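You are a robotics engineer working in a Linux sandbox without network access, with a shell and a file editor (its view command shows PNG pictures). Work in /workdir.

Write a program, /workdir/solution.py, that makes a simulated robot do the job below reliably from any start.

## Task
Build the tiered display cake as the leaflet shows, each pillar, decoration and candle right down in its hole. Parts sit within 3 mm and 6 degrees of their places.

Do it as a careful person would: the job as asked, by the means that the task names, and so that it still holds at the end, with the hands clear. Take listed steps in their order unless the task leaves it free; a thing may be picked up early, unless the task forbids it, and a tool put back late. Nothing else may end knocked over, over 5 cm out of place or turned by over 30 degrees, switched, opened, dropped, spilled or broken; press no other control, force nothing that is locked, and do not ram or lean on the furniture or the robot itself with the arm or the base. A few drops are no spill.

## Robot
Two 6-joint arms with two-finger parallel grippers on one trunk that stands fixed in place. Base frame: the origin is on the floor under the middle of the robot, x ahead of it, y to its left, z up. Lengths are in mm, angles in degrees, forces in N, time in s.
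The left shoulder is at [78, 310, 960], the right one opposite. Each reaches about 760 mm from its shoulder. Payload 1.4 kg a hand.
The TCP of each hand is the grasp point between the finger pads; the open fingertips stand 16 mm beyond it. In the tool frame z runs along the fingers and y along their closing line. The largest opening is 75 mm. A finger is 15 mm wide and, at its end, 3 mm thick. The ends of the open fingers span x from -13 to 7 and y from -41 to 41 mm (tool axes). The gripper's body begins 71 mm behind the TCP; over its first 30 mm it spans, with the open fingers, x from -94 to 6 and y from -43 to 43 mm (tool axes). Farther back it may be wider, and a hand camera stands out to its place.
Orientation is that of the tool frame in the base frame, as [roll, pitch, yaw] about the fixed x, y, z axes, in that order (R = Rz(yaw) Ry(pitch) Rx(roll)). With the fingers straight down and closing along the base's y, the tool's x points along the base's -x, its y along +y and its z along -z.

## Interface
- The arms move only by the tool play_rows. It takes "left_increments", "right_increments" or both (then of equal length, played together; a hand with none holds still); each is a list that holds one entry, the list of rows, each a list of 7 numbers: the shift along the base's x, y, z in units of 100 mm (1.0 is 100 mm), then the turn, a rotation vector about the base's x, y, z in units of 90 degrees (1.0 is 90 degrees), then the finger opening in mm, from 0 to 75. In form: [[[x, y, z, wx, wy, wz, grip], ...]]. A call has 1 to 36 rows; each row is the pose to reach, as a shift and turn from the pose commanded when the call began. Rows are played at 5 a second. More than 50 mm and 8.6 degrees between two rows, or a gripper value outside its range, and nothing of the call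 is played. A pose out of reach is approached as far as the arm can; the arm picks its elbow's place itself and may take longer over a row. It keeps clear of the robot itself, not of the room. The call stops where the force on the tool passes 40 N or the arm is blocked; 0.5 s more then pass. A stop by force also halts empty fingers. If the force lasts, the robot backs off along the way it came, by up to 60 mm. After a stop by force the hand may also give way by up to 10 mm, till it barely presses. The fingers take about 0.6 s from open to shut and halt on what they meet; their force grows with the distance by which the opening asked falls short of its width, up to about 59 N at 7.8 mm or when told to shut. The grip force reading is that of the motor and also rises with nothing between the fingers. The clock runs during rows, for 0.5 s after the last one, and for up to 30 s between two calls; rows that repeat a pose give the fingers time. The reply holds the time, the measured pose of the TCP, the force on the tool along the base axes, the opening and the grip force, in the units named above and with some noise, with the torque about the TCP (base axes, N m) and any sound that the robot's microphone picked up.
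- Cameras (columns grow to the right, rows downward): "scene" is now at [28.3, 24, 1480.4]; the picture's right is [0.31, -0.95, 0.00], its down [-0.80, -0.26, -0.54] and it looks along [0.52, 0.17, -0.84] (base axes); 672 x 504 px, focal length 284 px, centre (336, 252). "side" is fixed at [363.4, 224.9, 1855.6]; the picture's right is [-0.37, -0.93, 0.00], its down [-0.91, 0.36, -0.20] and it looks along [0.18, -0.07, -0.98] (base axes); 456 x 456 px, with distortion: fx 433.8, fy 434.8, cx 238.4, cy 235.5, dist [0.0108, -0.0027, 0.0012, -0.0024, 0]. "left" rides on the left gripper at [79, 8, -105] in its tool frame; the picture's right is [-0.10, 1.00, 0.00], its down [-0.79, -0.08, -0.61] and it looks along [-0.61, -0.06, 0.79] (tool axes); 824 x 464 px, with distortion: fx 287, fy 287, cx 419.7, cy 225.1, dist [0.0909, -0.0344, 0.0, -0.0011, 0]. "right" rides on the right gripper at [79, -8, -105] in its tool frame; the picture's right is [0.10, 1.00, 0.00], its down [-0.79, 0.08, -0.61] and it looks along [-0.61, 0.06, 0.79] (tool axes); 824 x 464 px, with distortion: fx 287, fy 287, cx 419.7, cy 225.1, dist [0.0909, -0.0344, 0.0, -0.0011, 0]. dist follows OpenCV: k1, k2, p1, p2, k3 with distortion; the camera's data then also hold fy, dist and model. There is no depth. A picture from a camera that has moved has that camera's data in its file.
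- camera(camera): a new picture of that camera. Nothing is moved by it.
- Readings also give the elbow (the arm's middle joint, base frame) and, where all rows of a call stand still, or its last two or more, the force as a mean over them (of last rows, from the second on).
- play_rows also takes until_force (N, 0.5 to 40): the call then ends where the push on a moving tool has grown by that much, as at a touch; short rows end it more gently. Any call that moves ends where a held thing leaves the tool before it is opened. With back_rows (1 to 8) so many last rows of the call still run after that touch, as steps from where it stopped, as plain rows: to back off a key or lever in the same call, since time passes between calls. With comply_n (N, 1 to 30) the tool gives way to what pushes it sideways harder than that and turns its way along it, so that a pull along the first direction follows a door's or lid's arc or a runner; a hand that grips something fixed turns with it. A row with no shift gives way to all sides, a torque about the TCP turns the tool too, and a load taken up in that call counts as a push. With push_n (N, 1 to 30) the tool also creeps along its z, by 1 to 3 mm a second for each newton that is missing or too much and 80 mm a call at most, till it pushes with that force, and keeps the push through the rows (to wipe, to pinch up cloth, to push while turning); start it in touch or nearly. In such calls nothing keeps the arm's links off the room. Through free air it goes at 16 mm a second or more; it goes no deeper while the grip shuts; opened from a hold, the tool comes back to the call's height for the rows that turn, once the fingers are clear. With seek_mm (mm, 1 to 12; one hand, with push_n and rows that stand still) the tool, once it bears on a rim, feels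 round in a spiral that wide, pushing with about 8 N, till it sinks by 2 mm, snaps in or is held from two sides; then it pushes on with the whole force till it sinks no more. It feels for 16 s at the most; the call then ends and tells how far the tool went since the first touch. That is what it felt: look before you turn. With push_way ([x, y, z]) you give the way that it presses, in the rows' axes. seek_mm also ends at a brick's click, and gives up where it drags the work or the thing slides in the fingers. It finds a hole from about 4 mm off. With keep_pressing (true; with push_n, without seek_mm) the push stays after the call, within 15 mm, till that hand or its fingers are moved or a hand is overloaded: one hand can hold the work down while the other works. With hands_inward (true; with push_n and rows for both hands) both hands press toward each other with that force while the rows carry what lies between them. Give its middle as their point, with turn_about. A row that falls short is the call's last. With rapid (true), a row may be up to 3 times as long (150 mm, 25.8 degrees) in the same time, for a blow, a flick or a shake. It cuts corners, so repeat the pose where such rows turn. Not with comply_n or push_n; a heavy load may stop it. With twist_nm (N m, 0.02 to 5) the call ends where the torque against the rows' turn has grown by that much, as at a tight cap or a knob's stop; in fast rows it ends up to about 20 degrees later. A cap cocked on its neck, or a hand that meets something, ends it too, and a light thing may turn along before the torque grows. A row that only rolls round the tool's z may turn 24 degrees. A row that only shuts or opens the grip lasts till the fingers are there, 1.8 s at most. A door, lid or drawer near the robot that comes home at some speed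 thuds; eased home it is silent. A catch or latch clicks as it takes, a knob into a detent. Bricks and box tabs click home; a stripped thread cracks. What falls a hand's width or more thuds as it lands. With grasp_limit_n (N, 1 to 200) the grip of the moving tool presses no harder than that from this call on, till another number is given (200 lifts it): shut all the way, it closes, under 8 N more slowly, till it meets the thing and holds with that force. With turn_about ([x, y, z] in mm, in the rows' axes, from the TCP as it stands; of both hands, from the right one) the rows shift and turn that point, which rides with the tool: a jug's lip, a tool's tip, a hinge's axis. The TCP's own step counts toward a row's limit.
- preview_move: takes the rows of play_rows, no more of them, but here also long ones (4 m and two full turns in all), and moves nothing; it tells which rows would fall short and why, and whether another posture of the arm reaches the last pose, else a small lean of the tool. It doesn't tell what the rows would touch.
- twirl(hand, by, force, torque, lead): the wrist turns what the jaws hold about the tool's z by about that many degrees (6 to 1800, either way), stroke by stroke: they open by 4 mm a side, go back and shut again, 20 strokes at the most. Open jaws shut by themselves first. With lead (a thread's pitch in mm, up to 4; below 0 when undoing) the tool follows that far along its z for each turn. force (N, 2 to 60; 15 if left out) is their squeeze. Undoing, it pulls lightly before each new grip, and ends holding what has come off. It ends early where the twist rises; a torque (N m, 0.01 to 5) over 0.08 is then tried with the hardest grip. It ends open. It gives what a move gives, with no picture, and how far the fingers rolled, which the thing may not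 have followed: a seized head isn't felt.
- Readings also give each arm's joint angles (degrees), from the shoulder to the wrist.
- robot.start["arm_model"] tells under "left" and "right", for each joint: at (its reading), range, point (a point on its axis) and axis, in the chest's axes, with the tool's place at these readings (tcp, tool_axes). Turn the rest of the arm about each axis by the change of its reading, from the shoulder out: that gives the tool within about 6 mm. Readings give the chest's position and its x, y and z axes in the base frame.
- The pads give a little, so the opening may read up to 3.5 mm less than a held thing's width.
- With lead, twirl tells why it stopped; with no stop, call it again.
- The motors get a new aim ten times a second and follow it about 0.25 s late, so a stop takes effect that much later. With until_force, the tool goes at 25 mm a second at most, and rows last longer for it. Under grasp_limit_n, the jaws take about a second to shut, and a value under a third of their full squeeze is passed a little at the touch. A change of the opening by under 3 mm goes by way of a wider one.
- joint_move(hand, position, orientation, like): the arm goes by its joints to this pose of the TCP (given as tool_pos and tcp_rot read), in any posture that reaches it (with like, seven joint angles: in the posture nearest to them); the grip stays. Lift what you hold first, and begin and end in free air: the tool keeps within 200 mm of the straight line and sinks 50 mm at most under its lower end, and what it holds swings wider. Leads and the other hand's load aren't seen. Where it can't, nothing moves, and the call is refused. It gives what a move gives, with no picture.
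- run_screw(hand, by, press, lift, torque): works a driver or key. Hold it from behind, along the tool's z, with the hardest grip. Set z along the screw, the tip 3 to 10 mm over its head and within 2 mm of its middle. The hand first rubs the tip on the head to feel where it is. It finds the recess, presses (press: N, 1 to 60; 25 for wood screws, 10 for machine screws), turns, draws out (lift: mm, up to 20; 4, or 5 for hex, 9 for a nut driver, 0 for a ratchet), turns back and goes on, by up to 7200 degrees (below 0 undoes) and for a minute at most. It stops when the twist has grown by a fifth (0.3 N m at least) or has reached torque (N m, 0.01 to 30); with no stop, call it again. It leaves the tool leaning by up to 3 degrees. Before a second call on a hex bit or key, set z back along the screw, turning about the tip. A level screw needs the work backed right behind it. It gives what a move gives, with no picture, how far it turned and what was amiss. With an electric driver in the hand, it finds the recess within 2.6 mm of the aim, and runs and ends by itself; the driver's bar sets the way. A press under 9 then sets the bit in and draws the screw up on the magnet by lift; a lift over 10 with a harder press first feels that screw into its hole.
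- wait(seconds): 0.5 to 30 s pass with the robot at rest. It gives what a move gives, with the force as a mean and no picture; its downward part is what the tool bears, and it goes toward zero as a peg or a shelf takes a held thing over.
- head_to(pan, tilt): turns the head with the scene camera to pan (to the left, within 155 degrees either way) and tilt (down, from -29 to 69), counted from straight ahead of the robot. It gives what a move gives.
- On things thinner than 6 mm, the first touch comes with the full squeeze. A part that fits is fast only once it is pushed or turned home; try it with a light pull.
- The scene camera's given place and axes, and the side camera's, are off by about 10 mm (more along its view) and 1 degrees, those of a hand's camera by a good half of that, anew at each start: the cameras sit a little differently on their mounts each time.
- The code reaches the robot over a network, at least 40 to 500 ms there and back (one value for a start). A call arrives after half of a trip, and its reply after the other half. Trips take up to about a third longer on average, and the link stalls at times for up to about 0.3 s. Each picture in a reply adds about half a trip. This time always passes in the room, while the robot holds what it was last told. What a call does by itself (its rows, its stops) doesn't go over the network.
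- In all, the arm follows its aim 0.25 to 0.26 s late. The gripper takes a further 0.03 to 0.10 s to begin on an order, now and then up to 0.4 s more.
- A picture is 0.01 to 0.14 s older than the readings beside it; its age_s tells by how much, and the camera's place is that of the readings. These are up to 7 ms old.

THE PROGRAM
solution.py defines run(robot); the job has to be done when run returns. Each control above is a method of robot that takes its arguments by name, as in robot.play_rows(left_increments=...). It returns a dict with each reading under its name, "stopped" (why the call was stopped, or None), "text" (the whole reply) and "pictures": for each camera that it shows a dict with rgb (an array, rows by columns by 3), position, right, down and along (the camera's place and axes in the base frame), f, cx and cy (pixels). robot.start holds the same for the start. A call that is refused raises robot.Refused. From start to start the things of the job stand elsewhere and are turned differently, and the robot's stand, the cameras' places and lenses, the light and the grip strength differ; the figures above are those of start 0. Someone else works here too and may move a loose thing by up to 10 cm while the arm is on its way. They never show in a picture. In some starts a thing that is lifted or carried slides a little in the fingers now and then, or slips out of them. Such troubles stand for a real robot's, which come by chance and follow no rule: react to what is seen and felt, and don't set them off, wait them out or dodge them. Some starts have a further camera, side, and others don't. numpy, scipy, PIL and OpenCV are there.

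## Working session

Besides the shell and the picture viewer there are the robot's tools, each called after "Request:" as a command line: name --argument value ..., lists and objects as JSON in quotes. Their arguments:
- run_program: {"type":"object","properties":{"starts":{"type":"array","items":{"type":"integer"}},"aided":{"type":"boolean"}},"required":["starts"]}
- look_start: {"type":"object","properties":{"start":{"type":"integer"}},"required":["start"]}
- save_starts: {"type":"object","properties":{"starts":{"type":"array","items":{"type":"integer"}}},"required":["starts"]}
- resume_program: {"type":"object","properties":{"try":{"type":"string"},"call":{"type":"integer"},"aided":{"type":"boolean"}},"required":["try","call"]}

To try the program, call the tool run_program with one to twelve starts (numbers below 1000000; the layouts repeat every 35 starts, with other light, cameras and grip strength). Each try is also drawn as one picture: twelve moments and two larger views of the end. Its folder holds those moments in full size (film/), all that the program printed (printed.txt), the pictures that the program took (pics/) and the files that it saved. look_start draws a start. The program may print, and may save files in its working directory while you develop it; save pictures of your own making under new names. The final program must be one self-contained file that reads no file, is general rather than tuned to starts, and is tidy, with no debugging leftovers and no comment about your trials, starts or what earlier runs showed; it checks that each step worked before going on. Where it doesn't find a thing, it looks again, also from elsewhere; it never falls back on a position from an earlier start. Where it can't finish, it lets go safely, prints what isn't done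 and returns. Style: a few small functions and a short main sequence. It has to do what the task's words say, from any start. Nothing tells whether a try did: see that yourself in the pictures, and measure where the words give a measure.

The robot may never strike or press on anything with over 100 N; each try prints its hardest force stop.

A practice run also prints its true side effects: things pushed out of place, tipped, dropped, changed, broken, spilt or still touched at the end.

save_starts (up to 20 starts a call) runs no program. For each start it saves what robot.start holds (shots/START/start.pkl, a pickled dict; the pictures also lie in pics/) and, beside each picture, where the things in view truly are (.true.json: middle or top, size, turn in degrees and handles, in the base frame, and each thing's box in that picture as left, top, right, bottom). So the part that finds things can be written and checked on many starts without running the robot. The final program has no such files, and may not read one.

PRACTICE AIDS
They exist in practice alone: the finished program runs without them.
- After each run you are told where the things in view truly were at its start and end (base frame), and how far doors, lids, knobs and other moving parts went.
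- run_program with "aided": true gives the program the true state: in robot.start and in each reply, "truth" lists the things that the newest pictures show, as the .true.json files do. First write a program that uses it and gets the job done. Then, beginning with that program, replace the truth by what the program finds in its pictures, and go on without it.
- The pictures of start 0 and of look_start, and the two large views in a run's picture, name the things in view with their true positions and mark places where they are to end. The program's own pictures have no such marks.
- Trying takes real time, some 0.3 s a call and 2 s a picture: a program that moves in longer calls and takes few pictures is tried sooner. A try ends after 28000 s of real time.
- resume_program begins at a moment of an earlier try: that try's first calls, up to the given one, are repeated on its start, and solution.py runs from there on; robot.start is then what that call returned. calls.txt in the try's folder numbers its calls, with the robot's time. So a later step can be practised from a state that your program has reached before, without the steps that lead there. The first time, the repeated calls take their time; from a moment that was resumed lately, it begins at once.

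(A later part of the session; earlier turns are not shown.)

```bash
cd /workdir && cat src/f_arm.py src/g_world.py
```

```text
# ---------------------------------------------------------------- the arms

FRICTION = np.array([0.25, 0.9, 0.7, 0.55, 0.48, 0.37])     # how far each joint trails its command
SHAKE = FRICTION * (1, 1, -1, 1, 1, 1)                      # frees every joint but hardly moves the tool
STIFFNESS = np.array([80, 80, 80, 10, 10, 10])              # N m for each radian that it trails
MOST_ROWS = 36


class Trouble(Exception):
    """A step did not work."""


def plain_numbers(values):
    return np.asarray(values, float).tolist()


def straight_path(start, goal, pace=25.0, turn=4.5):
    step = step_between(start, goal)
    count = int(max(1, np.ceil(length(step[:3]) / pace), np.ceil(length(step[3:]) / turn)))
    return [nudged(start, step * (k + 1) / count) for k in range(count)]


class Arm:
    """One arm. Its frame is the tool's true pose: the reading, corrected by what its camera has seen."""

    parent = None

    def __init__(self, robot, side):
        self.robot, self.side, self.children, self.root = robot, side, [], self
        self.base = np.array([60.0, 300.0 if side == 'left' else -300.0, 960.0])
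        self.read(robot.start)
        self.command, self.opening = self.reading, 75.0
        self.offset, self.twist = np.zeros(3), np.eye(4)
        self.camera = inverse(self.reading) @ camera_pose(robot.start['pictures'][side])

    def read(self, reply):
        self.reading = pose(reply[f'{self.side}_tool_pos'])
        self.reading[:3, :3] = Rotation.from_euler('xyz', reply[f'{self.side}_tcp_rot'], degrees=True).as_matrix()
        self.gap = reply[f'{self.side}_finger_gap']

    @property
    def frame(self):
        return shifted(self.reading @ self.twist, self.offset)

    def correct(self, frame):
        self.offset = origin(frame) - origin(self.reading)
        self.twist[:3, :3] = self.reading[:3, :3].T @ frame[:3, :3]

    def solve(self, goal):
        return arm_joints(self.base, shifted(goal, -self.offset) @ self.twist.T)

    def joints(self, goal):
        return self.solve(goal)[0]

    def reaches(self, goal, slack=8):
        return self.solve(goal)[1] > slack

    def frame_at(self, joints):
        return shifted(arm_tool(self.base, joints) @ self.twist, self.offset)

    def play(self, postures, **options):
        """Commands these joint angles in turn; tells whether all of them were played."""
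        commands = [self.command]
        for joints in postures:
            commands += straight_path(commands[-1], arm_tool(self.base, joints), 48, 8.4)
        for first in range(1, len(commands), MOST_ROWS):
            part = commands[first:first + MOST_ROWS]
            rows = [plain_numbers([*step_between(self.command, goal) / np.repeat([100, 90], 3), self.opening])
                    for goal in part]
            reply = self.robot.play_rows(**{f'{self.side}_increments': [rows]}, **options)
            self.read(reply)
            self.reply = reply
            self.command = self.reading if reply['stopped'] else part[-1]
            if reply['stopped']:
                return False
        return True

    def give(self, joints, force):
        """How far the joints yield when the fingertips exert this force."""
        tips = np.array([apply(arm_tool(self.base, joints + turn), TIP) for turn in np.vstack([np.zeros(6), np.eye(6)])])
        return np.degrees(np.degrees((tips[1:] - tips[0]) @ force / 1000) / STIFFNESS)

    def follow(self, path, forces=None, **options):
        """Takes the tool through these poses, leading each joint by its friction and by its give."""
        last = self.joints(self.frame)
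        lead, postures = np.clip(arm_joints(self.base, self.command)[0] - last, -FRICTION, FRICTION), []
        for index, goal in enumerate(path):
            joints = self.joints(goal)
            lead = np.where(abs(joints - last) > 0.03, np.sign(joints - last) * FRICTION, lead)
            postures.append(joints + lead + (0 if forces is None else self.give(joints, forces[index])))
            last = joints
        return self.play(postures + postures[-1:], **options)

    def move(self, goal, pace=25.0, **options):
        return self.follow(straight_path(self.frame, goal, pace), **options)

    def settle(self, goal, within=0.6, tries=4, strength=2.0):
        """Brings the tool exactly to a pose nearby, with a fading shake that lets the joints slip."""
        swings = np.r_[np.linspace(strength, 0.35, 16) * (-1) ** np.arange(16), 0, 0]
        for _ in range(tries):
            self.play(self.joints(goal) + np.outer(swings, SHAKE))
            miss = step_between(goal, self.frame)
            self.command = nudged(self.command, 0.6 * miss)
            LOG('   settle', miss)
            if length(miss[:3] * (1, 1, 0.4)) < within:
                break

    def dip(self, depth):
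        """Lowers the tool by the shoulder alone, so that no other joint slips."""
        joints = arm_joints(self.base, self.command)[0]
        angle = np.degrees(depth / length((origin(self.frame) - self.base)[:2])) + FRICTION[1]
        self.play([joints + (0, turn, 0, 0, 0, 0) for turn in np.r_[np.linspace(0.5, angle, 6), angle]])

    def grip(self, opening, **options):
        self.opening = float(np.clip(opening, 0, 75))
        self.play([arm_joints(self.base, self.command)[0]] * 3, **options)

    def picture(self):
        return self.robot.camera(camera=self.side)['pictures'][self.side]

    def look(self):
        return Shot(self.picture(), self.frame @ self.camera)

    def clouds(self, frames, gap=None):
        """Points on the arm, the hand and what it holds, for each of these tool poses."""
        held = [apply(thing.local, circle(12) * (radius + depth, radius + width, 0) + z * UP)
                for thing in self.children for depth, width, radius, *heights in thing.kind.solids for z in heights]
        hand = np.vstack([hand_points(self.gap if gap is None else gap, self.side), *held])
        skin = 38 * np.vstack([circle(6), -UP])
        links = [(link_points(self.base, self.joints(frame))[:, None] + skin).reshape(-1, 3) for frame in frames]
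        return np.concatenate([clouds(frames, hand), links], 1)

    def solids(self, frame=None):
        """The arm, as something for the other one to keep away from."""
        frame = self.frame if frame is None else frame
        links = [(pose(-point), discs((45, -45, 45))) for point in link_points(self.base, self.joints(frame))]
        return links + [(inverse(frame), [(0, 30, 25, -60, 20)]),
                        (inverse(frame @ pose((-40, 0, 0))), [(20, 5, 45, -200, -40)]),
                        (inverse(frame @ pose((55, 0, 0))), [(25, 0, 28, -140, -85)])]


# ---------------------------------------------------------------- the scene

GOOD_SHARE, PART_SHARE = 0.5, 0.4


class World:
    """The two arms and all that is known to stand on the table."""

    def __init__(self, robot):
        self.robot = robot
        self.left, self.right = self.arms = Arm(robot, 'left'), Arm(robot, 'right')
        self.things = []

    def other(self, arm):
        return self.right if arm is self.left else self.left

    def standing(self, but=None):
        """All things that no hand holds."""
        skip = but.family() if but else []
        return [member for thing in self.things if not thing.parent for member in thing.family() if member not in skip]

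    def screens(self, but):
        """All that may hide a thing."""
        hands = [entry for arm in self.arms for entry in moved(hand_solids(arm.gap), arm.frame)]
        held = [thing for arm in self.arms for thing in arm.children if thing is not but]
        return hands + model_of(held + self.standing(but))


def own_model(thing):
    return model_of(thing.family(), thing.frame)


def find_on_table(world, shot, thing, centres, yaws=(0,)):
    """Searches the squares round these centres; tells whether the thing is there."""
    frames = [upright((x, y, TABLE_TOP + thing.kind.stand), yaw) for x, y in centres for yaw in yaws]
    found = search(shot, own_model(thing), frames, spread((8, 8, 2), 0.5, 8), world.screens(thing))
    if thing.kind.period == 90:
        found = fit_turn(shot, own_model(thing), found.frame, spread(3, 1, 4), world.screens(thing), 45)
    LOG('find', thing.kind.name, origin(found.frame), yaw_of(found.frame), found.share, found.count)
    if found.share < GOOD_SHARE:
        return False
    thing.put(upright((*origin(found.frame)[:2], TABLE_TOP + thing.kind.stand), yaw_of(found.frame)), None)
    return True


def agree(world, arm, shot, thing, slip, turn, leading=True):
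    """Brings the thing, the arm and the arm's picture into agreement; tells whether they do agree.

    The thing stands level at a known height, which corrects the arm. Where it is on
    the table is taken from a leading arm, while a helping arm is itself corrected.
    """
    guess, model, screens = thing.frame, own_model(thing), world.screens(thing)
    lever = np.eye(6)
    lever[:3, 3:] = np.radians(np.cross(np.eye(3), origin(guess) - origin(arm.frame))).T
    free = spread((slip + 3, slip + 3, 0), 0, turn + 1) * leading
    doubt = free + lever @ (spread((0.1, 0.1, 4), 1.5, 0.05) if leading else spread(6, 1.5, 2)) @ lever.T
    found = fit([shot], model, guess, doubt, screens, search=15 + slip)
    if turn > 3 and thing.kind.period == 90:
        found = fit_turn(shot, model, found.frame, doubt, screens, min(45, 2 * turn))
    LOG('  sight', arm.side, thing.kind.name, step_between(guess, found.frame), 'share %.2f' % found.share, found.count)
    SEEN(shot, moved(model, found.frame), screens, thing.kind.name)
    if found.share < GOOD_SHARE or found.count < 50:
        return False
    step = free @ np.linalg.solve(doubt, step_between(guess, found.frame))
    thing.put(nudged(guess, step), None)
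    shot.frame = thing.frame @ inverse(found.frame) @ shot.frame
    arm.correct(shot.frame @ inverse(arm.camera))
    return True


def find_nearby(world, shot, thing):
    centres = origin(thing.frame)[:2] + box_corners((-80, 80), (-80, 80), [0])[:, :2]
    turns = range(-40, 41, 10) if thing.kind.period == 360 else (0,)
    return find_on_table(world, shot, thing, centres, np.add(turns, yaw_of(thing.frame)))


def sight(world, arm, thing, slip=3.0, turn=1.0):
    """A picture that agrees with the thing. If the thing has moved, it is looked for, also from farther off."""
    shot = arm.look()
    if agree(world, arm, shot, thing, slip, turn):
        return shot
    last_seen = thing.frame
    for side in (None, 0, 35, -35):
        thing.put(last_seen, None)
        if side is not None:
            travel(world, arm, lookout(arm, origin(last_seen), side))
            shot = arm.look()
        if find_nearby(world, shot, thing) and agree(world, arm, shot, thing, 8, 45):
            return shot
    thing.put(last_seen, None)
    raise Trouble(f'the {thing.kind.name} was lost from sight')


def refit(world, shots, thing, doubt, search=0):
    """Fits a part or an upper tier in pictures that agree with the scene; tells whether it is there."""
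    model, screens, guess = own_model(thing), world.screens(thing), thing.frame
    found = fit(shots, model, guess, doubt, screens, search, reaches=(6, 4, 3, 2, 2))
    LOG('  refit', thing.kind.name, len(shots), step_between(guess, found.frame), 'share %.2f' % found.share, found.count, 'sd', np.sqrt(np.diag(found.doubt)))
    for shot in shots: SEEN(shot, moved(model, found.frame), screens, thing.kind.name)
    if found.share < PART_SHARE:
        return False
    thing.put(found.frame, thing.parent)
    return True


def lookout(arm, place, side):
    """A pose from which the hand's camera sees a place from above and afar."""
    heading = bearing(place - arm.base) + side
    return via(arm, tool_pose(apply(upright((*place[:2], TABLE_TOP), heading), (-190, 0, 290)), heading, 25), 0, 0)


# ---------------------------------------------------------------- travelling

def pulled_in(arm, frame, by):
    return shifted(frame, -by * unit((origin(frame) - arm.base) * (1, 1, 0)))


def via(arm, frame, height, back):
    """A pose within reach, above this one and drawn back toward the shoulder."""
    frame = pulled_in(arm, shifted(frame, UP * max(0, height - frame[2, 3])), back)
    for _ in range(20):
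        if arm.reaches(frame, 3):
            break
        frame = pulled_in(arm, frame, 10)
    return frame


def joint_path(arm, start, goal):
    first, last = arm.joints(start), arm.joints(goal)
    count = len(straight_path(start, goal)) + 1
    return [arm.frame_at(joints) for joints in np.linspace(first, last, count + 1)[1:]]


def travel(world, arm, goal, margin=18.0):
    """Takes the hand to a pose on the lowest way that is clear."""
    solids, start = solids_of(world.standing()) + world.other(arm).solids(), arm.frame
    ends = clearance(arm.clouds([start, goal]), solids)
    best, low = None, min(start[2, 3], goal[2, 3])
    for rise, back in sorted(product(range(0, 330, 30), (0, 60, 130)), key=sum):
        first, second = via(arm, start, low + rise, back), via(arm, goal, low + rise, back)
        path = straight_path(start, first) + joint_path(arm, first, second) + straight_path(second, goal)
        away = np.array([[length(origin(frame) - origin(end)) for end in (start, goal)] for frame in path])
        spare = (clearance(arm.clouds(path), solids) - np.minimum((ends - 3 + away / 12).min(1), margin)).min()
        if best is None or spare > best[0]:
            best = spare, path
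        if spare >= 0:
            break
    LOG('  travel', arm.side, origin(goal), 'rise', rise, back, 'spare %.1f' % best[0], ends, len(best[1]))
    if best[0] < -10 or not arm.follow(best[1]):
        raise Trouble(f'the {arm.side} hand found no free way')


def resting_pose(arm):
    sign = np.sign(arm.base[1])
    return tool_pose(arm.base + (170, sign * 230, 90), sign * 50, 25)


def calibrate(arm):
    """Finds the hand's camera on its mount, with the fingers against the bare wall."""
    stated, best = arm.camera, 0.0
    for lean, height in ((70, 140), (85, 200), (45, 100)):
        arm.move(tool_pose(arm.base + (430, np.sign(arm.base[1]) * 120, height), 0, lean))
        camera, share = camera_on_tool(arm.picture(), stated, 75)
        LOG('calib', arm.side, share, step_between(stated, camera))
        if share > best:
            arm.camera, best = camera, share
        if best > 0.85:
            return


def table_edge(shot, cake):
    """How far ahead of the robot the table begins, in front of the cake."""
    ahead, across = cake[0] - np.arange(130.0, 340), cake[1] + np.arange(-250.0, 200, 5)
    colours = shot.colours(shot.project(box_corners(ahead, across, [TABLE_TOP])).reshape(len(ahead), -1, 2))
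    return ahead[2 + abs(colours[4:] - colours[:-4]).sum(-1).clip(0, 30).mean(1).argmax()]


def survey(world, things):
    """Finds the things with the head's camera, from several sides if need be."""
    table = list(product((440, 600, 760), range(-320, 700, 160)))
    for pan, tilt in ((15, 52), (35, 48), (-8, 50), (15, 40)):
        world.robot.head_to(pan=pan, tilt=tilt)
        picture = world.robot.camera(camera='scene')['pictures']['scene']
        shot = Shot(picture, camera_pose(picture))
        for thing in things:
            yaws = range(-30, 31, 10) if thing.kind.period == 360 else (0,)
            if thing not in world.things and find_on_table(world, shot, thing, table, yaws):
                world.things.append(thing)
        if all(thing in world.things for thing in things):
            return shot
    raise Trouble('not found: ' + ', '.join(thing.kind.name for thing in things if thing not in world.things))
```

```bash
cd /workdir && cat src/h_plan.py w/dev.py w/show.py w/lib.py w/feas3.py
```

```text
# ---------------------------------------------------------------- choosing a grasp

LEANS = np.arange(10, 76, 5)
HEADINGS = np.arange(0, 360, 7.5)
HOVER = 5.0         # how far a peg's tip stands over its hole while it is lined up


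@dataclass
class Plan:
    arm: Arm
    part: Thing
    grasp: np.ndarray       # the tool in the part's frame
    parent: Thing
    seat: np.ndarray        # the part in its new parent's frame
    room: float
    score: float


def grasp_on(kind, heading, lean):
    return tool_pose(kind.grip * UP, heading, lean) @ pose(-np.array(kind.pinch))


def wide_open(kind):
    return min(75, kind.width + 20)


def just_open(kind):
    return min(75, kind.width + 7)


def room_table(world, arm, part, frame, gap, lifts):
    """The hand's clearance, and how easy its posture is, for each lean and heading on a part at this pose."""
    solids = solids_of(world.standing(part))
    room, ease = np.full((2, len(LEANS), len(HEADINGS)), -99.0)
    for row, lean in enumerate(LEANS):
        tools = [frame @ grasp_on(part.kind, heading, lean) for heading in HEADINGS]
        fine = [column for column, tool in enumerate(tools)
                if arm.reaches(shifted(tool, lifts[-1] * UP)) and arm.reaches(tool)]
        if fine:
            room[row, fine] = np.min([clearance(arm.clouds([shifted(tools[column], lift * UP) for column in fine], gap), solids)
                                      for lift in lifts], 0)
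            for column in fine:
                joints, slack = arm.solve(tools[column])
                ease[row, column] = min(slack, 30) / 20 - abs(joints[4]) / 50 - abs(lean - 42) / 25
    return room, ease


def allowed_turns(part, parent):
    """Which headings on the part go with which headings on its place."""
    if not part.kind.period:
        return np.ones((len(HEADINGS),) * 2, bool)
    pairs = (HEADINGS[:, None] - HEADINGS) % max(part.kind.period, 180) == 0
    return pairs & (abs(wrapped(HEADINGS, 180)) < 16)[:, None] if part.kind is HEART else pairs


def best_plan(world, arms, parts, parent, place):
    """The arm, part and grasp with the most room, both at the part and at its place."""
    kind, plans = parts[0].kind, []
    for arm in arms:
        lifts = (min(8, kind.peg / 2), kind.peg + HOVER + 3)
        there, ease_there = room_table(world, arm, parts[0], parent.frame @ pose(place), just_open(kind), lifts)
        for part in parts:
            here, ease_here = room_table(world, arm, part, part.frame, wide_open(kind), (4, part.sunk + 8))
            room = np.where(allowed_turns(part, parent), np.minimum(here[:, :, None], there[:, None, :]), -99)
            score = (3 * room.clip(max=6) + room.clip(max=14)
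                     + (here.clip(max=14)[:, :, None] + there.clip(max=14)[:, None, :]) / 4
                     + ease_here[:, :, None] + ease_there[:, None, :])
            lean, first, second = np.unravel_index(score.argmax(), score.shape)
            plans.append(Plan(arm, part, grasp_on(kind, HEADINGS[first], LEANS[lean]), parent,
                              upright(place, HEADINGS[second] - HEADINGS[first]), room[lean, first, second], score.max()))
            plans[-1].note = (LEANS[lean], wrapped(HEADINGS[first]), wrapped(HEADINGS[second]), here[lean, first], there[lean, second])
    return max(plans, key=lambda plan: plan.score)


def working_place(world, cake):
    """Where the cake is within easy reach, wholly on the table and clear of the racks."""
    x = max(world.table_edge + 125, 475)
    places = [np.array([x, y, cake.frame[2, 3]]) for y in cake.frame[1, 3] + np.arange(-120, 121, 10)]
    rim, others = circle(36) * 118 - 60 * UP, solids_of(world.standing(cake))

    def worth(place):
        way = [pose(spot) for spot in np.linspace(origin(cake.frame), place, 6)[1:]]
        room = clearance(clouds(way, rim), others, 50, floor=0)
        return min(room.min(), 15) * 5 + room[-1] - abs(place[1] - 190) / 8
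    return max(places, key=worth)

import pickle, time
def LOG(*a):
    with np.printoptions(suppress=True,precision=1,linewidth=200,floatmode='fixed'): print(*[('%.2f'%x if isinstance(x,float) else x) for x in a],file=open('log.txt','a'))
_N=[0]
def SEEN(shot,model,screens,name):
    _N[0]+=1; pix=visible_outline(shot,model,screens)[1]
    pickle.dump(dict(name=name,rgb=cv2.imencode('.jpg',shot.rgb.astype(np.uint8)[...,::-1],[1,97])[1],frame=shot.frame,focal=shot.focal,centre=shot.centre,dist=shot.dist,pix=pix,frames=[f for _,f in model][:1]),open('seen%04d.pkl'%_N[0],'wb')); LOG('      #%d'%_N[0])
_D=[]
def DATA(arm):
    _D.append(dict(cmd=arm.command,tool=arm.reading,f=arm.reply[arm.side+'_contact_force'],t=arm.reply[arm.side+'_wrist_torque'],base=arm.base)); pickle.dump(_D,open('D.pkl','wb'))
"""show.py run scale n1 n2 ... ; n suffixed with f = full frame, p = no overlay"""
from lib import *
r,sc=sys.argv[1],float(sys.argv[2]); ims=[]
for a in sys.argv[3:]:
    n=int(a.rstrip('fpw')); s=seen(r,n); full='f' in a or not len(s.pix); box=[0,0,*s.size] if full else None
    if not full:
        p=s.size-1-s.pix; m=45 if 'w' in a else 15; box=[*np.maximum(p.min(0)-m,0).astype(int),*np.minimum(p.max(0)+m,s.size).astype(int)]
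    k=0.6 if full else min(sc,620/(box[2]-box[0]),520/(box[3]-box[1]))
    ims.append(draw(s,[] if 'p' in a else [s.pix[::2]],box,k,label=f'{n} {s.name}'))
sheet(ims,width=1500)
import glob,json,pickle,sys,os,time
_src=''.join(open(f).read() for f in sorted(glob.glob('/workdir/src/[a-y]_*.py')))
exec(compile(_src,'src','exec'),globals())
from scipy.optimize import least_squares
np.set_printoptions(suppress=True,linewidth=200,precision=2)
def load(path):
    c=json.load(open(path[:-4]+'.json')); c['rgb']=cv2.imread(path)[...,::-1].copy()
    for k in ('position','right','down','along'): c[k]=np.array(c[k],float)
    return c
def draw(shot,pts,box=None,sc=3,cols=((0,255,0),(255,0,255),(0,255,255),(255,255,0)),rot=True,label=None):
    """pts: list of pixel arrays; box in upright coordinates"""
    im=np.clip(shot.rgb,0,255).astype(np.uint8)[...,::-1]
    if rot: im=im[::-1,::-1]; pts=[shot.size-1-p for p in pts]
    if box is None:
        a=np.vstack(pts); box=[*np.maximum(a.min(0)-15,0).astype(int),*np.minimum(a.max(0)+15,shot.size).astype(int)]
    im=cv2.resize(np.ascontiguousarray(im[box[1]:box[3],box[0]:box[2]]),None,fx=sc,fy=sc,interpolation=cv2.INTER_CUBIC)
    for k,p in enumerate(pts):
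        for u in (p-box[:2]+.5)*sc-.5: cv2.circle(im,tuple(int(v) for v in np.round(u*8)),8 if sc>=2 else 5,cols[k%len(cols)],-1,cv2.LINE_AA,3)
    if label: cv2.putText(im,str(label),(3,14),0,0.5,(0,255,255),1)
    return im
def sheet(ims,out='/workdir/w/a.png',width=1800):
    rows=[[]]; w=0
    for i in ims:
        i=i[:,:width]
        if w+i.shape[1]>width: rows.append([]); w=0
        rows[-1].append(i); w+=i.shape[1]
    R=[]
    for r in rows:
        h=max(i.shape[0] for i in r); x=np.hstack([np.pad(i,((0,h-i.shape[0]),(0,0),(0,0))) for i in r]); R.append(x)
    W=max(x.shape[1] for x in R)
    cv2.imwrite(out,np.vstack([np.pad(x,((0,0),(0,W-x.shape[1]),(0,0))) for x in R]))
def tool_of(rep,side):
    T=pose(rep[side+'_tool_pos']); T[:3,:3]=Rotation.from_euler('xyz',rep[side+'_tcp_rot'],degrees=True).as_matrix(); return T
EYES=pickle.load(open('/workdir/w/eyes.pkl','rb'))
def hshot(e,start,side=None):
    side=side or e.get('side','left'); T=tool_of(e['rep'],side); s=Shot(e['pic'],T@EYES[start,side]); s.tool=T; s.gap=e['rep'][side+'_finger_gap']; s.hand=moved(hand_solids(s.gap),T); return s
def fshot(path,start,gap=75):
    """from a saved picture file"""
    p=load(path); side='left' if 'left' in os.path.basename(path) else 'right'
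    st=pickle.load(open(f'/workdir/shots/{start}/start.pkl','rb')); C=inverse(tool_of(st,side))@camera_pose(st['pictures'][side])
    T=camera_pose(p)@inverse(C); s=Shot(p,T@EYES[start,side]); s.tool=T; s.gap=gap; s.hand=moved(hand_solids(gap),T); return s
def truth(start):
    return json.load(open(f'/workdir/shots/{start}/pics/000_scene.true.json'))
from scipy.spatial import cKDTree
def side_view(shot,F,z0,z1,rr,sc=7,gain=1.0):
    e=apply(inverse(F),shot.eye); u=unit(np.array([-e[1],e[0],0]))
    zs=np.arange(z1,z0,-1/sc); rs=np.arange(-rr,rr,1/sc)
    pts=zs[:,None,None]*UP+rs[None,:,None]*u
    pix=shot.project(apply(F,pts.reshape(-1,3))).reshape(len(zs),len(rs),2).astype(np.float32)
    im=np.clip(cv2.remap(shot.rgb,pix,None,cv2.INTER_CUBIC)*gain,0,255).astype(np.uint8)[...,::-1].copy(); o=im.copy()
    for z in range(int(np.ceil(z0/5))*5,int(z1),5):
        y=int(round((z1-z)*sc)); cv2.line(o,(0,y),(im.shape[1],y),(255,255,0),1)
    for r in range(-int(rr/5)*5,int(rr)+1,5):
        x=int(round((r+rr)*sc)); cv2.line(o,(x,0),(x,im.shape[0]),(255,255,0) if r else (0,255,255),1)
    im=cv2.addWeighted(im,.75,o,.25,0)
    for z in range(int(np.ceil(z0/10))*10,int(z1),10): cv2.putText(im,str(z),(0,int((z1-z)*sc)),0,.4,(0,255,255),1)
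    cv2.putText(im,'el %d'%np.degrees(np.arctan2(e[2]-(z0+z1)/2,np.hypot(*e[:2]))),(25,12),0,.4,(0,255,255),1)
    return im
def refine(build,x0,sig,shots,frames,doubt=spread(3,1,1),reaches=(4,3,2,2,2),names=None):
    """joint fit of shape parameters and poses"""
    x=np.array(x0,float); n=len(x); G=list(frames); frames=list(frames); sig=np.broadcast_to(sig,n).astype(float); m=len(shots)
    for reach in reaches:
        N=n+6*m; H=np.zeros((N,N)); g=np.zeros(N); H[:n,:n]=np.diag(1/sig**2); g[:n]=(x0-x)/sig**2; res=[]
        M=build(x); MP=[build(x+0.08*np.eye(n)[k]) for k in range(n)]
        for i,(sh,F) in enumerate(zip(shots,frames)):
            scr=getattr(sh,'hand',())
            pts,pix,nor,col=visible_outline(sh,moved(M,F),scr); off,st=find_edges(sh,pix,nor,col,reach)
            J=np.zeros((len(pts),N)); J[:,n+6*i:n+6*i+6]=np.einsum('nik,ni->nk',pixel_jacobian(sh,pts,pix,F),nor)
            for k in range(n):
                _,p2,n2,_=visible_outline(sh,moved(MP[k],F),scr); d,j=cKDTree(np.c_[p2,n2*3]).query(np.c_[pix,nor*3])
                J[:,k]=np.where(d<3,np.clip(((p2[j]-pix)*unit(nor+n2[j])).sum(1)/0.08,-6,6),0)
            w=np.clip((st-3)/12,0,1)/(1+(off/(reach/3))**2)**2; res.append(off[st>6])
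            H+=J.T@(J*w[:,None]); g+=J.T@(w*off); s=slice(n+6*i,n+6*i+6); D=np.linalg.inv(doubt); H[s,s]+=D; g[s]+=D@step_between(F,G[i])
        d=np.linalg.solve(H,g); x=x+d[:n]; frames=[nudged(F,d[n+6*i:n+6*i+6]) for i,F in enumerate(frames)]
    sd=np.sqrt(np.diag(np.linalg.inv(H)))[:n]
    print('median res %.2f'%np.median(abs(np.concatenate(res))),' '.join(f'{names[k] if names else k}={x[k]:.1f}({sd[k]:.1f})' for k in range(n)))
    return x,frames
def kept(run):
    out={}
    for e in pickle.load(open(glob.glob(f'/workdir/runs/{run}*')[0]+'/shots.pkl','rb')):
        s=Shot(e['pic'],e['tool']@e['camera']); s.tool=e['tool']; s.gap=e['gap']; s.hand=moved(hand_solids(s.gap),s.tool); s.side=e['side']; out[e['name']]=s
    return out
def LOG(*a): print(*a)
def SEEN(*a): pass
def rundir(r): return sorted(glob.glob(f'/workdir/runs/{r}*'))[-1]
def seen(r,n):
    e=pickle.load(open(rundir(r)+'/seen%04d.pkl'%n,'rb')); rgb=cv2.imdecode(e['rgb'],1)[...,::-1]
    s=Shot(dict(rgb=rgb,f=e['focal'][0],fy=e['focal'][1],cx=e['centre'][0],cy=e['centre'][1],dist=e['dist']),e['frame']); s.pix=e['pix']; s.name=e['name']; s.frames=e['frames']; return s
from lib import *
lay=pickle.load(open('lay.pkl','rb')); edge=pickle.load(open('edge.pkl','rb'))
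class Rb: pass
def mkworld(s):
    r=Rb(); r.start=pickle.load(open(f'../shots/{s}/start.pkl','rb')); W=World(r)
    L=lay[s]; lv=lambda k,kind:upright((*origin(L[k])[:2],740+kind.stand),yaw_of(L[k]))
    cake=Thing(LARGE_TIER,lv('cake',LARGE_TIER)); hr=full_rack(HIGH_RACK); hr.put(lv('L',HIGH_RACK),None); lr=full_rack(LOW_RACK); lr.put(lv('R',LOW_RACK),None)
    W.things=[cake,hr,lr,Thing(PINK_TIER,lv('pink',PINK_TIER)),Thing(SMALL_TIER,lv('small',SMALL_TIER))]; W.table_edge=edge[s][0]; return W
if __name__=='__main__':
  for s in map(int,sys.argv[1:]):
    W=mkworld(s); cake,hr,lr,pink,small=W.things; t0=time.time(); line='%2d'%s
    def do(kind,parent,show=True,only=None):
        global line
        places=sorted(parent.kind.places[kind],key=lambda p:-length(apply(parent.frame,p)-W.left.base))
        for k,p in enumerate(places):
            parts=[t for t in W.standing() if t.kind is kind and t.root is not cake]
            if only is not None and k not in only: parts[0].put(parent.frame@pose(p),parent); continue
            pl=best_plan(W,W.arms,parts,parent,p); pl.part.put(parent.frame@pl.seat,parent)
            line+=' |%s%s %.0f/%.0f l%d'%(kind.name[-6:-3],pl.arm.side[0].upper(),pl.note[3],pl.note[4],pl.note[0])
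    do(BELL,cake); wp=working_place(W,cake); line+=' '+str(wp[:2].round()); cake.put(upright(wp,yaw_of(cake.frame)),None)
    do(PILLAR,cake,only=()); do(ROSE,cake,only=(0,)); do(PINK_TIER,cake); do(SMALL_TIER,pink); do(HOLDER,pink)
    for h in sorted([c for c in pink.children if c.kind is HOLDER],key=lambda h:-length(origin(h.frame)-W.left.base)): do(CANDLE,h)
    do(HEART,small); print(line,'%.0fs'%(time.time()-t0),flush=True)
```

View /workdir/start0/pics/000_scene.png

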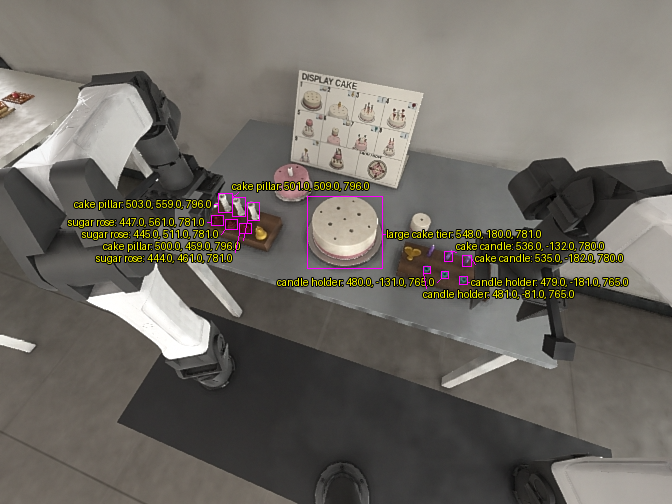

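```bash
cd /workdir && cat w/f1.txt w/f2.txt; cat shots/0/pics/000_scene.true.json | head -80; ls runs; cat w/x_turn.py; cat w/old_turn.py
```

```text
 0 |bL 10/14 l40 [475. 190.] |rL 9/13 l15 |k tL 30/30 l45 |l tL 23/25 l50 |holL 10/2 l25 |holR 10/9 l55 |holL 10/7 l45 |holL 10/9 l55 |canL 15/14 l40 |canL 24/14 l45 |canL 23/13 l50 |canL 12/12 l65 |heL 29/15 l40 54s
 3 |bL 10/14 l40 [475. 207.] |rL 9/13 l15 |k tL 30/30 l40 |l tR -1/25 l60 |holL 10/7 l15 |holR 10/9 l60 |holL 10/7 l45 |holL 10/8 l45 |canL 15/14 l40 |canL 24/14 l40 |canL 24/13 l45 |canL 23/13 l50 |heL 29/15 l40 73s
 9 |bL 10/14 l40 [475. 164.] |rL 9/13 l15 |k tL 30/30 l40 |l tR 18/25 l50 |holL 9/4 l20 |holR 10/9 l50 |holL 10/7 l45 |holL 10/8 l45 |canL 15/14 l40 |canL 24/14 l40 |canR 21/13 l60 |canL 23/13 l50 |heL 29/15 l40 58s
16 |bL 10/14 l40 [494. 177.] |rL 9/11 l20 |k tL 30/30 l55 |l tR 11/25 l55 |holL 9/-0 l30 |holR 10/9 l55 |holL 10/6 l60 |holR 10/6 l60 |canL 15/14 l40 |canL 20/14 l50 |canR 14/13 l65 |canL 11/13 l55 |heL 29/15 l40 66s
21 |bL 10/14 l40 [475. 139.] |rL 9/13 l15 |k tL 30/30 l40 |l tL 23/25 l50 |holL 9/-0 l30 |holR 10/9 l55 |holL 10/8 l45 |holL 10/9 l50 |canL 18/14 l40 |canL 23/14 l50 |canR 25/13 l60 |canR 25/13 l55 |heL 29/15 l40 57s
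27 |bL 10/14 l40 [475. 156.] |rL 9/13 l15 |k tL 30/30 l40 |l tR 11/25 l55 |holL 9/4 l20 |holR 10/9 l55 |holL 10/8 l45 |holL 10/8 l45 |canL 15/14 l40 |canL 24/14 l45 |canL 23/13 l50 |canR 25/12 l55 |heL 29/15 l40 63s
 8 |bL 10/14 l40 [475. 232.] |rL 9/13 l15 |k tL 30/30 l40 |l tL 23/25 l50 |holL 10/7 l15 |holR 10/7 l60 |holL 10/7 l45 |holL 10/8 l45 |canL 18/14 l40 |canL 24/14 l40 |canL 24/12 l45 |canL 24/14 l45 |heL 29/16 l40 62s
13 |bL 10/14 l40 [475. 191.] |rL 9/13 l15 |k tL 30/30 l40 |l tL 23/25 l50 |holL 9/-0 l30 |holR 10/9 l55 |holL 10/6 l60 |holL 10/9 l50 |canL 15/14 l40 |canL 23/14 l50 |canR 14/13 l65 |canL 15/13 l55 |heL 29/15 l40 68s
25 |bL 10/14 l40 [475. 191.] |rL 9/13 l15 |k tL 30/30 l40 |l tL 14/25 l50 |holL 9/4 l20 |holR 10/9 l55 |holL 10/6 l60 |holL 10/8 l45 |canL 15/14 l40 |canL 24/14 l40 |canL 23/13 l50 |canL 15/13 l55 |heL 29/22 l40 58s
31 |bL 10/14 l40 [475. 156.] |rL 9/13 l15 |k tL 30/30 l40 |l tR 15/25 l50 |holL 10/2 l25 |holR 10/9 l50 |holL 10/7 l50 |holL 10/9 l60 |canL 18/14 l40 |canL 24/14 l45 |canR 25/13 l60 |canR 25/11 l55 |heL 29/15 l40 65s
32 |bL 10/14 l40 [485. 190.] |rL 9/13 l15 |k tL 30/30 l50 |l tR 11/25 l55 |holL 9/4 l20 |holR 10/7 l60 |holL 10/8 l45 |holL 10/8 l45 |canL 17/14 l40 |canL 24/14 l40 |canL 14/13 l45 |canR 25/12 l60 |heL 29/16 l40 61s
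33 |bL 10/14 l40 [495. 156.] |rL 9/11 l20 |k tL 30/30 l40 |l tR 11/25 l55 |holL 10/2 l25 |holR 10/9 l60 |holL 10/8 l45 |holL 10/8 l45 |canL 18/14 l40 |canL 24/14 l45 |canL 15/13 l55 |canR 25/12 l55 |heL 29/15 l40 62s
{"time_s": 0.0, "things": [{"name": "large cake tier", "centre": [548.0, 180.0, 781.0], "size": [236.0, 236.0, 82.0], "yaw": -94.0, "tilt": 0, "foot_top_z": [740.0, 822.0], "box": [307, 196, 382, 268]}, {"name": "cake pillar", "centre": [504.0, 609.0, 796.0], "size": [23.0, 23.0, 92.0], "yaw": -92.0, "tilt": 0, "foot_top_z": [750.0, 842.0]}, {"name": "sugar rose", "centre": [448.0, 611.0, 781.0], "size": [32.0, 32.0, 47.0], "yaw": -92.0, "tilt": 0, "foot_top_z": [758.0, 805.0]}, {"name": "candle holder", "centre": [478.0, -231.0, 765.0], "size": [17.0, 17.0, 30.0], "yaw": -91.0, "tilt": 0, "foot_top_z": [750.0, 780.0]}, {"name": "cake candle", "centre": [534.0, -232.0, 780.0], "size": [8.0, 8.0, 68.0], "yaw": -91.0, "tilt": 0, "foot_top_z": [746.0, 814.0]}, {"name": "cake pillar", "centre": [503.0, 559.0, 796.0], "size": [23.0, 23.0, 92.0], "yaw": -92.0, "tilt": 0, "foot_top_z": [750.0, 842.0], "box": [218, 193, 232, 212]}, {"name": "sugar rose", "centre": [447.0, 561.0, 781.0], "size": [32.0, 32.0, 47.0], "yaw": -92.0, "tilt": 0, "foot_top_z": [758.0, 805.0], "box": [211, 215, 223, 225]}, {"name": "candle holder", "centre": [479.0, -181.0, 765.0], "size": [17.0, 17.0, 30.0], "yaw": -91.0, "tilt": 0, "foot_top_z": [750.0, 780.0], "box": [459, 276, 467, 284]}, {"name": "cake candle", "centre": [535.0, -182.0, 780.0], "size": [8.0, 8.0, 68.0], "yaw": -91.0, "tilt": 0, "foot_top_z": [746.0, 814.0], "box": [462, 255, 471, 266]}, {"name": "cake pillar", "centre": [501.0, 509.0, 796.0], "size": [23.0, 23.0, 92.0], "yaw": -92.0, "tilt": 0, "foot_top_z": [750.0, 842.0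], "box": [232, 197, 245, 216]}, {"name": "sugar rose", "centre": [445.0, 511.0, 781.0], "size": [32.0, 32.0, 47.0], "yaw": -92.0, "tilt": 0, "foot_top_z": [758.0, 805.0], "box": [225, 219, 237, 229]}, {"name": "candle holder", "centre": [480.0, -131.0, 765.0], "size": [17.0, 17.0, 30.0], "yaw": -91.0, "tilt": 0, "foot_top_z": [750.0, 780.0], "box": [441, 271, 448, 278]}, {"name": "cake candle", "centre": [536.0, -132.0, 780.0], "size": [8.0, 8.0, 68.0], "yaw": -91.0, "tilt": 0, "foot_top_z": [746.0, 814.0], "box": [444, 251, 452, 261]}, {"name": "cake pillar", "centre": [500.0, 459.0, 796.0], "size": [23.0, 23.0, 92.0], "yaw": -92.0, "tilt": 0, "foot_top_z": [750.0, 842.0], "box": [247, 202, 259, 220]}, {"name": "sugar rose", "centre": [444.0, 461.0, 781.0], "size": [32.0, 32.0, 47.0], "yaw": -92.0, "tilt": 0, "foot_top_z": [758.0, 805.0], "box": [239, 223, 251, 233]}, {"name": "candle holder", "centre": [481.0, -81.0, 765.0], "size": [17.0, 17.0, 30.0], "yaw": -91.0, "tilt": 0, "foot_top_z": [750.0, 780.0], "box": [423, 266, 430, 273]}]}003_start0
004_start0
005_start0
006_start0
007_start0
007_start4
008_start0
009_start0
009_start6
009_start9
010_start0
011_start0
012_start0
013_start0
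014_start0
015_start0
016_start0
017_start0
def run(robot):
    W=World(robot); L,R=W.arms
    for a in W.arms: calibrate(a); a.follow(joint_path(a,a.frame,resting_pose(a)))
    cake=Thing(LARGE_TIER); T=[cake,full_rack(HIGH_RACK),full_rack(LOW_RACK),Thing(PINK_TIER),Thing(SMALL_TIER)]; survey(W,T)
    travel(W,L,lookout(L,origin(cake.frame),0)); sight(W,L,cake,15,40); L.grip(0,grasp_limit_n=20)
    def rep(name,want):
        DATA(L); LOG(name,'lag',step_between(want,L.frame),'F',np.array(L.reply['left_contact_force']),'dq',arm_joints(L.base,L.command)[0]-arm_joints(L.base,L.reading)[0],L.reply['stopped'])
    for name,b,r,z,h,way,N,F in (('pull',110,82,0,-30,180,11,6),('wall',205,97,-18,10,0,0,4),('pull',115,82,0,-30,180,8,5),('top',235,82,0,20,0,6,4)):
        spot=lambda: apply(upright(origin(cake.frame),b),(r,0,z)); u=upright((0,0,0),way)[:3,0]
        touch=lambda: tool_pose(spot(),h,55)@pose(-TIP if N else (4.7,0,-16)); off=(40*UP if N else -25*u)
        travel(W,L,shifted(touch(),off)); sight(W,L,cake,8,5); before=cake.frame; t=touch(); L.move(shifted(t,off/12),pace=12)
        for k in (.5,1): L.follow([t]*2,[-N*k*UP]*2); rep(name+' press',t)
        for s in range(0,71,10):
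            g=shifted(t,u*s); ok=L.follow([g]*2,[-N*UP+F*u]*2); rep(name+' %d'%s,g)
            if not ok: break
        L.follow([L.frame]*2,[-N*UP/2]*2); L.move(shifted(L.frame,off*1.2),pace=15)
        cake.put(shifted(before,u*55),None); sight(W,L,cake,20,20); LOG('RESULT',step_between(before,cake.frame))

# ---------------------------------------------------------------- turning the cake
# A fingertip presses on the large tier's top and draws it to and fro, off centre, so that it turns.

PRESS, DRAW = 11.0, 6.0     # N
TOUCH_RADIUS = 82.0
GYRATION = 98.0             # the mean radius at which the plate rubs on the table


def drawn_along(cake, spot, direction, steps):
    """The cake's poses, 10 mm apart, as a force in this direction draws it by a spot of its own."""
    frames, force = [cake], upright((0, 0, 0), direction)[:3, 0]
    for _ in range(steps):
        spin = np.cross(frames[-1][:3, :3] @ spot, force) / GYRATION ** 2
        frames.append(nudged(frames[-1], 10 * np.r_[force, np.degrees(spin)]))
    return frames


def hand_on_cake(world, arm, cake, spot, frames):
    """The hand's poses with a fingertip on this spot while the cake moves, if it has room."""
    points = arm.points(0)
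    points = points[points[:, 2] < 12]
    own, others = solids_of(cake.family()[1:]), solids_of(world.standing(cake))
    touches = [tool_pose(spot, bearing(-spot) + skew, lean) @ pose(-TIP)
               for skew in (0, 20, -20, 40, -40) for lean in (50, 58, 42)]
    touches = [touch for touch in touches if all(arm.reaches(frame @ touch, 25) for frame in (frames[0], frames[-1]))]
    if not touches:
        return None
    room = np.minimum(clearance(cake.frame @ touches, arm.points(0), own),
                      np.min([clearance(frame @ touches, points, others) for frame in frames[::2] + frames[-1:]], 0))
    best = np.minimum(room, 20).argmax()
    return [frame @ touches[best] for frame in frames] if room[best] > 12 else None


def next_stroke(world, arm, cake, home, turn):
    """The stroke that gains most of this turn while it keeps the cake near its home."""
    def cost(frame):
        away = (origin(frame) - home)[:2]
        return abs(turn - step_between(cake.frame, frame)[5]) + length(away * (1, 1.5)) ** 2 / 250

    rim, others, strokes = circle(24) * 118 - 76 * UP, solids_of(world.standing(cake)), []
    for spot in TOUCH_RADIUS * circle(36):
        if angle_between(cake.frame[:3, :3] @ spot, (arm.base - origin(cake.frame)) * (1, 1, 0)) < 85:
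            for direction in range(0, 360, 20):
                frames = drawn_along(cake.frame, spot, direction, 8)
                frames = frames[:2 + int(np.argmin([cost(frame) for frame in frames[1:]]))]
                strokes.append((cost(frames[-1]), spot, direction, frames))
    for _, spot, direction, frames in sorted(strokes, key=lambda stroke: stroke[0]):
        path = hand_on_cake(world, arm, cake, spot, frames)
        if path and clearance(frames[-1:], rim + 20 * UP, others)[0] > 15:
            return path, frames[-1], upright((0, 0, 0), direction)[:3, 0]
    raise Trouble('the cake cannot be turned')


def stroke(world, arm, cake, home, turn):
    """Turns the cake by part of this angle; tells by how much."""
    path, end, way = next_stroke(world, arm, cake, home, turn)
    path, end = inverse(cake.frame) @ path, inverse(cake.frame) @ end
    travel(world, arm, shifted(cake.frame @ path[0], 40 * UP))
    sight(world, arm, cake, 6, 2)
    before, path = cake.frame, list(cake.frame @ path)
    arm.move(shifted(path[0], 3 * UP), pace=12)
    press, draw = -PRESS * UP, DRAW * way
    ramp = [press * share for share in (0, 0.25, 0.5, 0.75, 1)] + [press + draw / 2]
    arm.follow(path[:1] * len(ramp) + path + path[-1:], ramp + [press + draw] * (len(path) + 1))
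    LOG('  dragged', step_between(path[-1], arm.frame), arm.reply['left_contact_force'], arm.reply['stopped'], 'way', way, len(path))
    DATA(arm)
    arm.follow([arm.frame] * 4 + straight_path(arm.frame, shifted(arm.frame, 50 * UP), 15), ramp[:0:-1][:4] + [0 * UP] * 4)
    cake.put(before @ end, None)
    sight(world, arm, cake, 12, 15)
    LOG('STROKE planned', step_between(before, before @ end)[[0, 1, 5]], 'got', step_between(before, cake.frame)[[0, 1, 5]], 'away', origin(cake.frame) - home)
    return step_between(before, cake.frame)[5]


def turn_cake(world, cake, home, turn, within=5.0):
    arm = world.left
    arm.grip(0, grasp_limit_n=20)
    for _ in range(12 + int(abs(turn) / 8)):
        if abs(turn) < within:
            return
        turn -= stroke(world, arm, cake, home, turn)
    raise Trouble('the cake would not turn')
```

```bash
cd /workdir && ls runs/017_start0 && head -20 runs/017_start0/calls.txt && tail -3 runs/017_start0/calls.txt && cat runs/017_start0/printed.txt | tail -30; grep -v '^      #' runs/017_start0/log.txt | head -20
```

```text
D.pkl
calls.txt
film
film.png
log.txt
pics
printed.txt
seen0001.pkl
seen0002.pkl
seen0003.pkl
seen0004.pkl
seen0005.pkl
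seen0006.pkl
seen0007.pkl
seen0008.pkl
seen0009.pkl
seen0010.pkl
seen0011.pkl
seen0012.pkl
solution.py
1 4.1 s play_rows
2 4.5 s camera
3 9.1 s play_rows
4 13.5 s play_rows
5 13.8 s camera
6 18.6 s play_rows
7 20.0 s head_to
8 20.4 s camera
9 41.8 s play_rows
10 42.1 s camera
11 48.7 s play_rows
12 52.2 s play_rows
13 52.5 s camera
14 54.5 s play_rows
15 56.0 s play_rows
16 57.4 s play_rows
17 58.9 s play_rows
18 60.4 s play_rows
19 61.9 s play_rows
20 63.4 s play_rows
75 152.7 s camera
76 158.0 s play_rows
77 158.5 s camera
calib left 0.99 [-6.2 -3.7 11.2 -0.1  0.0  0.1]
calib right 0.94 [ 6.9 -2.7  1.0  0.1  0.3 -0.1]
find large tier [549.5 166.5 826.1] -4.21 0.94 559
find high rack [477.9 499.9 783.2] -1.94 0.98 1327
find low rack [ 511.1 -148.4  767.9] -1.67 0.97 801
find pink tier [689.5 399.5 814.3] -6.88 0.95 382
find small tier [655.3 -56.0 785.2] 0.00 0.82 205
  travel left [ 366.2  216.5 1030.0] rise 0 0 spare 12.0 [30.0 30.0] 18
  sight left large tier [ 5.6  5.4  7.9 -0.0 -1.9 -1.2] share 0.96 542
  travel left [512.1 253.7 876.3] rise 0 0 spare 12.0 [30.0 30.0] 12
  sight left large tier [-1.0  9.3  2.2  1.7 -1.0  0.5] share 0.85 351
pull press lag [ 0.9 -1.0 -0.6 -0.1 -0.6  0.1] F [-0.5  1.3  7.0] dq [-0.1  2.3  1.5  2.1  0.6 -0.2] None
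pull press lag [ 1.0  1.5 -0.9  0.2 -0.6  0.4] F [-0.5 -0.3  6.8] dq [0.2 2.3 1.5 4.6 1.5 0.3] None
pull 0 lag [-1.4 -3.9 -1.9 -0.6 -1.0 -0.6] F [1.4 1.3 9.8] dq [-0.2  2.8  2.3  7.5  1.0 -0.3] None
pull 10 lag [-0.6 -1.8 -2.9 -0.4 -1.8 -0.1] F [ 2.7 -0.2  9.2] dq [ 0.2  2.3  3.0  9.5  1.6 -0.2] None
pull 20 lag [-1.1 -1.4 -2.8 -0.5 -2.2 -0.0] F [ 2.2 -0.2  9.7] dq [ 0.1  2.2  2.5 10.5  1.7 -0.1] None
pull 30 lag [-1.4 -2.1 -2.6 -0.6 -2.1 -0.1] F [ 2.5 -0.5  8.2] dq [ 0.2  2.1  2.5 10.2  1.8 -0.0] None
pull 40 lag [-50.6  -1.4 -49.1  -0.5  11.1   0.7] F [-1.4 -1.1  0.9] dq [ 0.1  0.2  0.1  1.2  0.9 -0.1] None
pull 50 lag [-43.6  -1.4 -47.1  -0.6  10.7   0.7] F [ 3.3 -0.1 -3.7] dq [ 0.1 -0.6  0.1 -0.1 -0.0 -0.1] None
pull 60 lag [-42.2  -2.1 -45.8  -0.6  10.9   0.7] F [ 2.4 -0.1 -1.7] dq [ 0.3 -0.8  0.6 -0.7 -0.2  0.1] None
```

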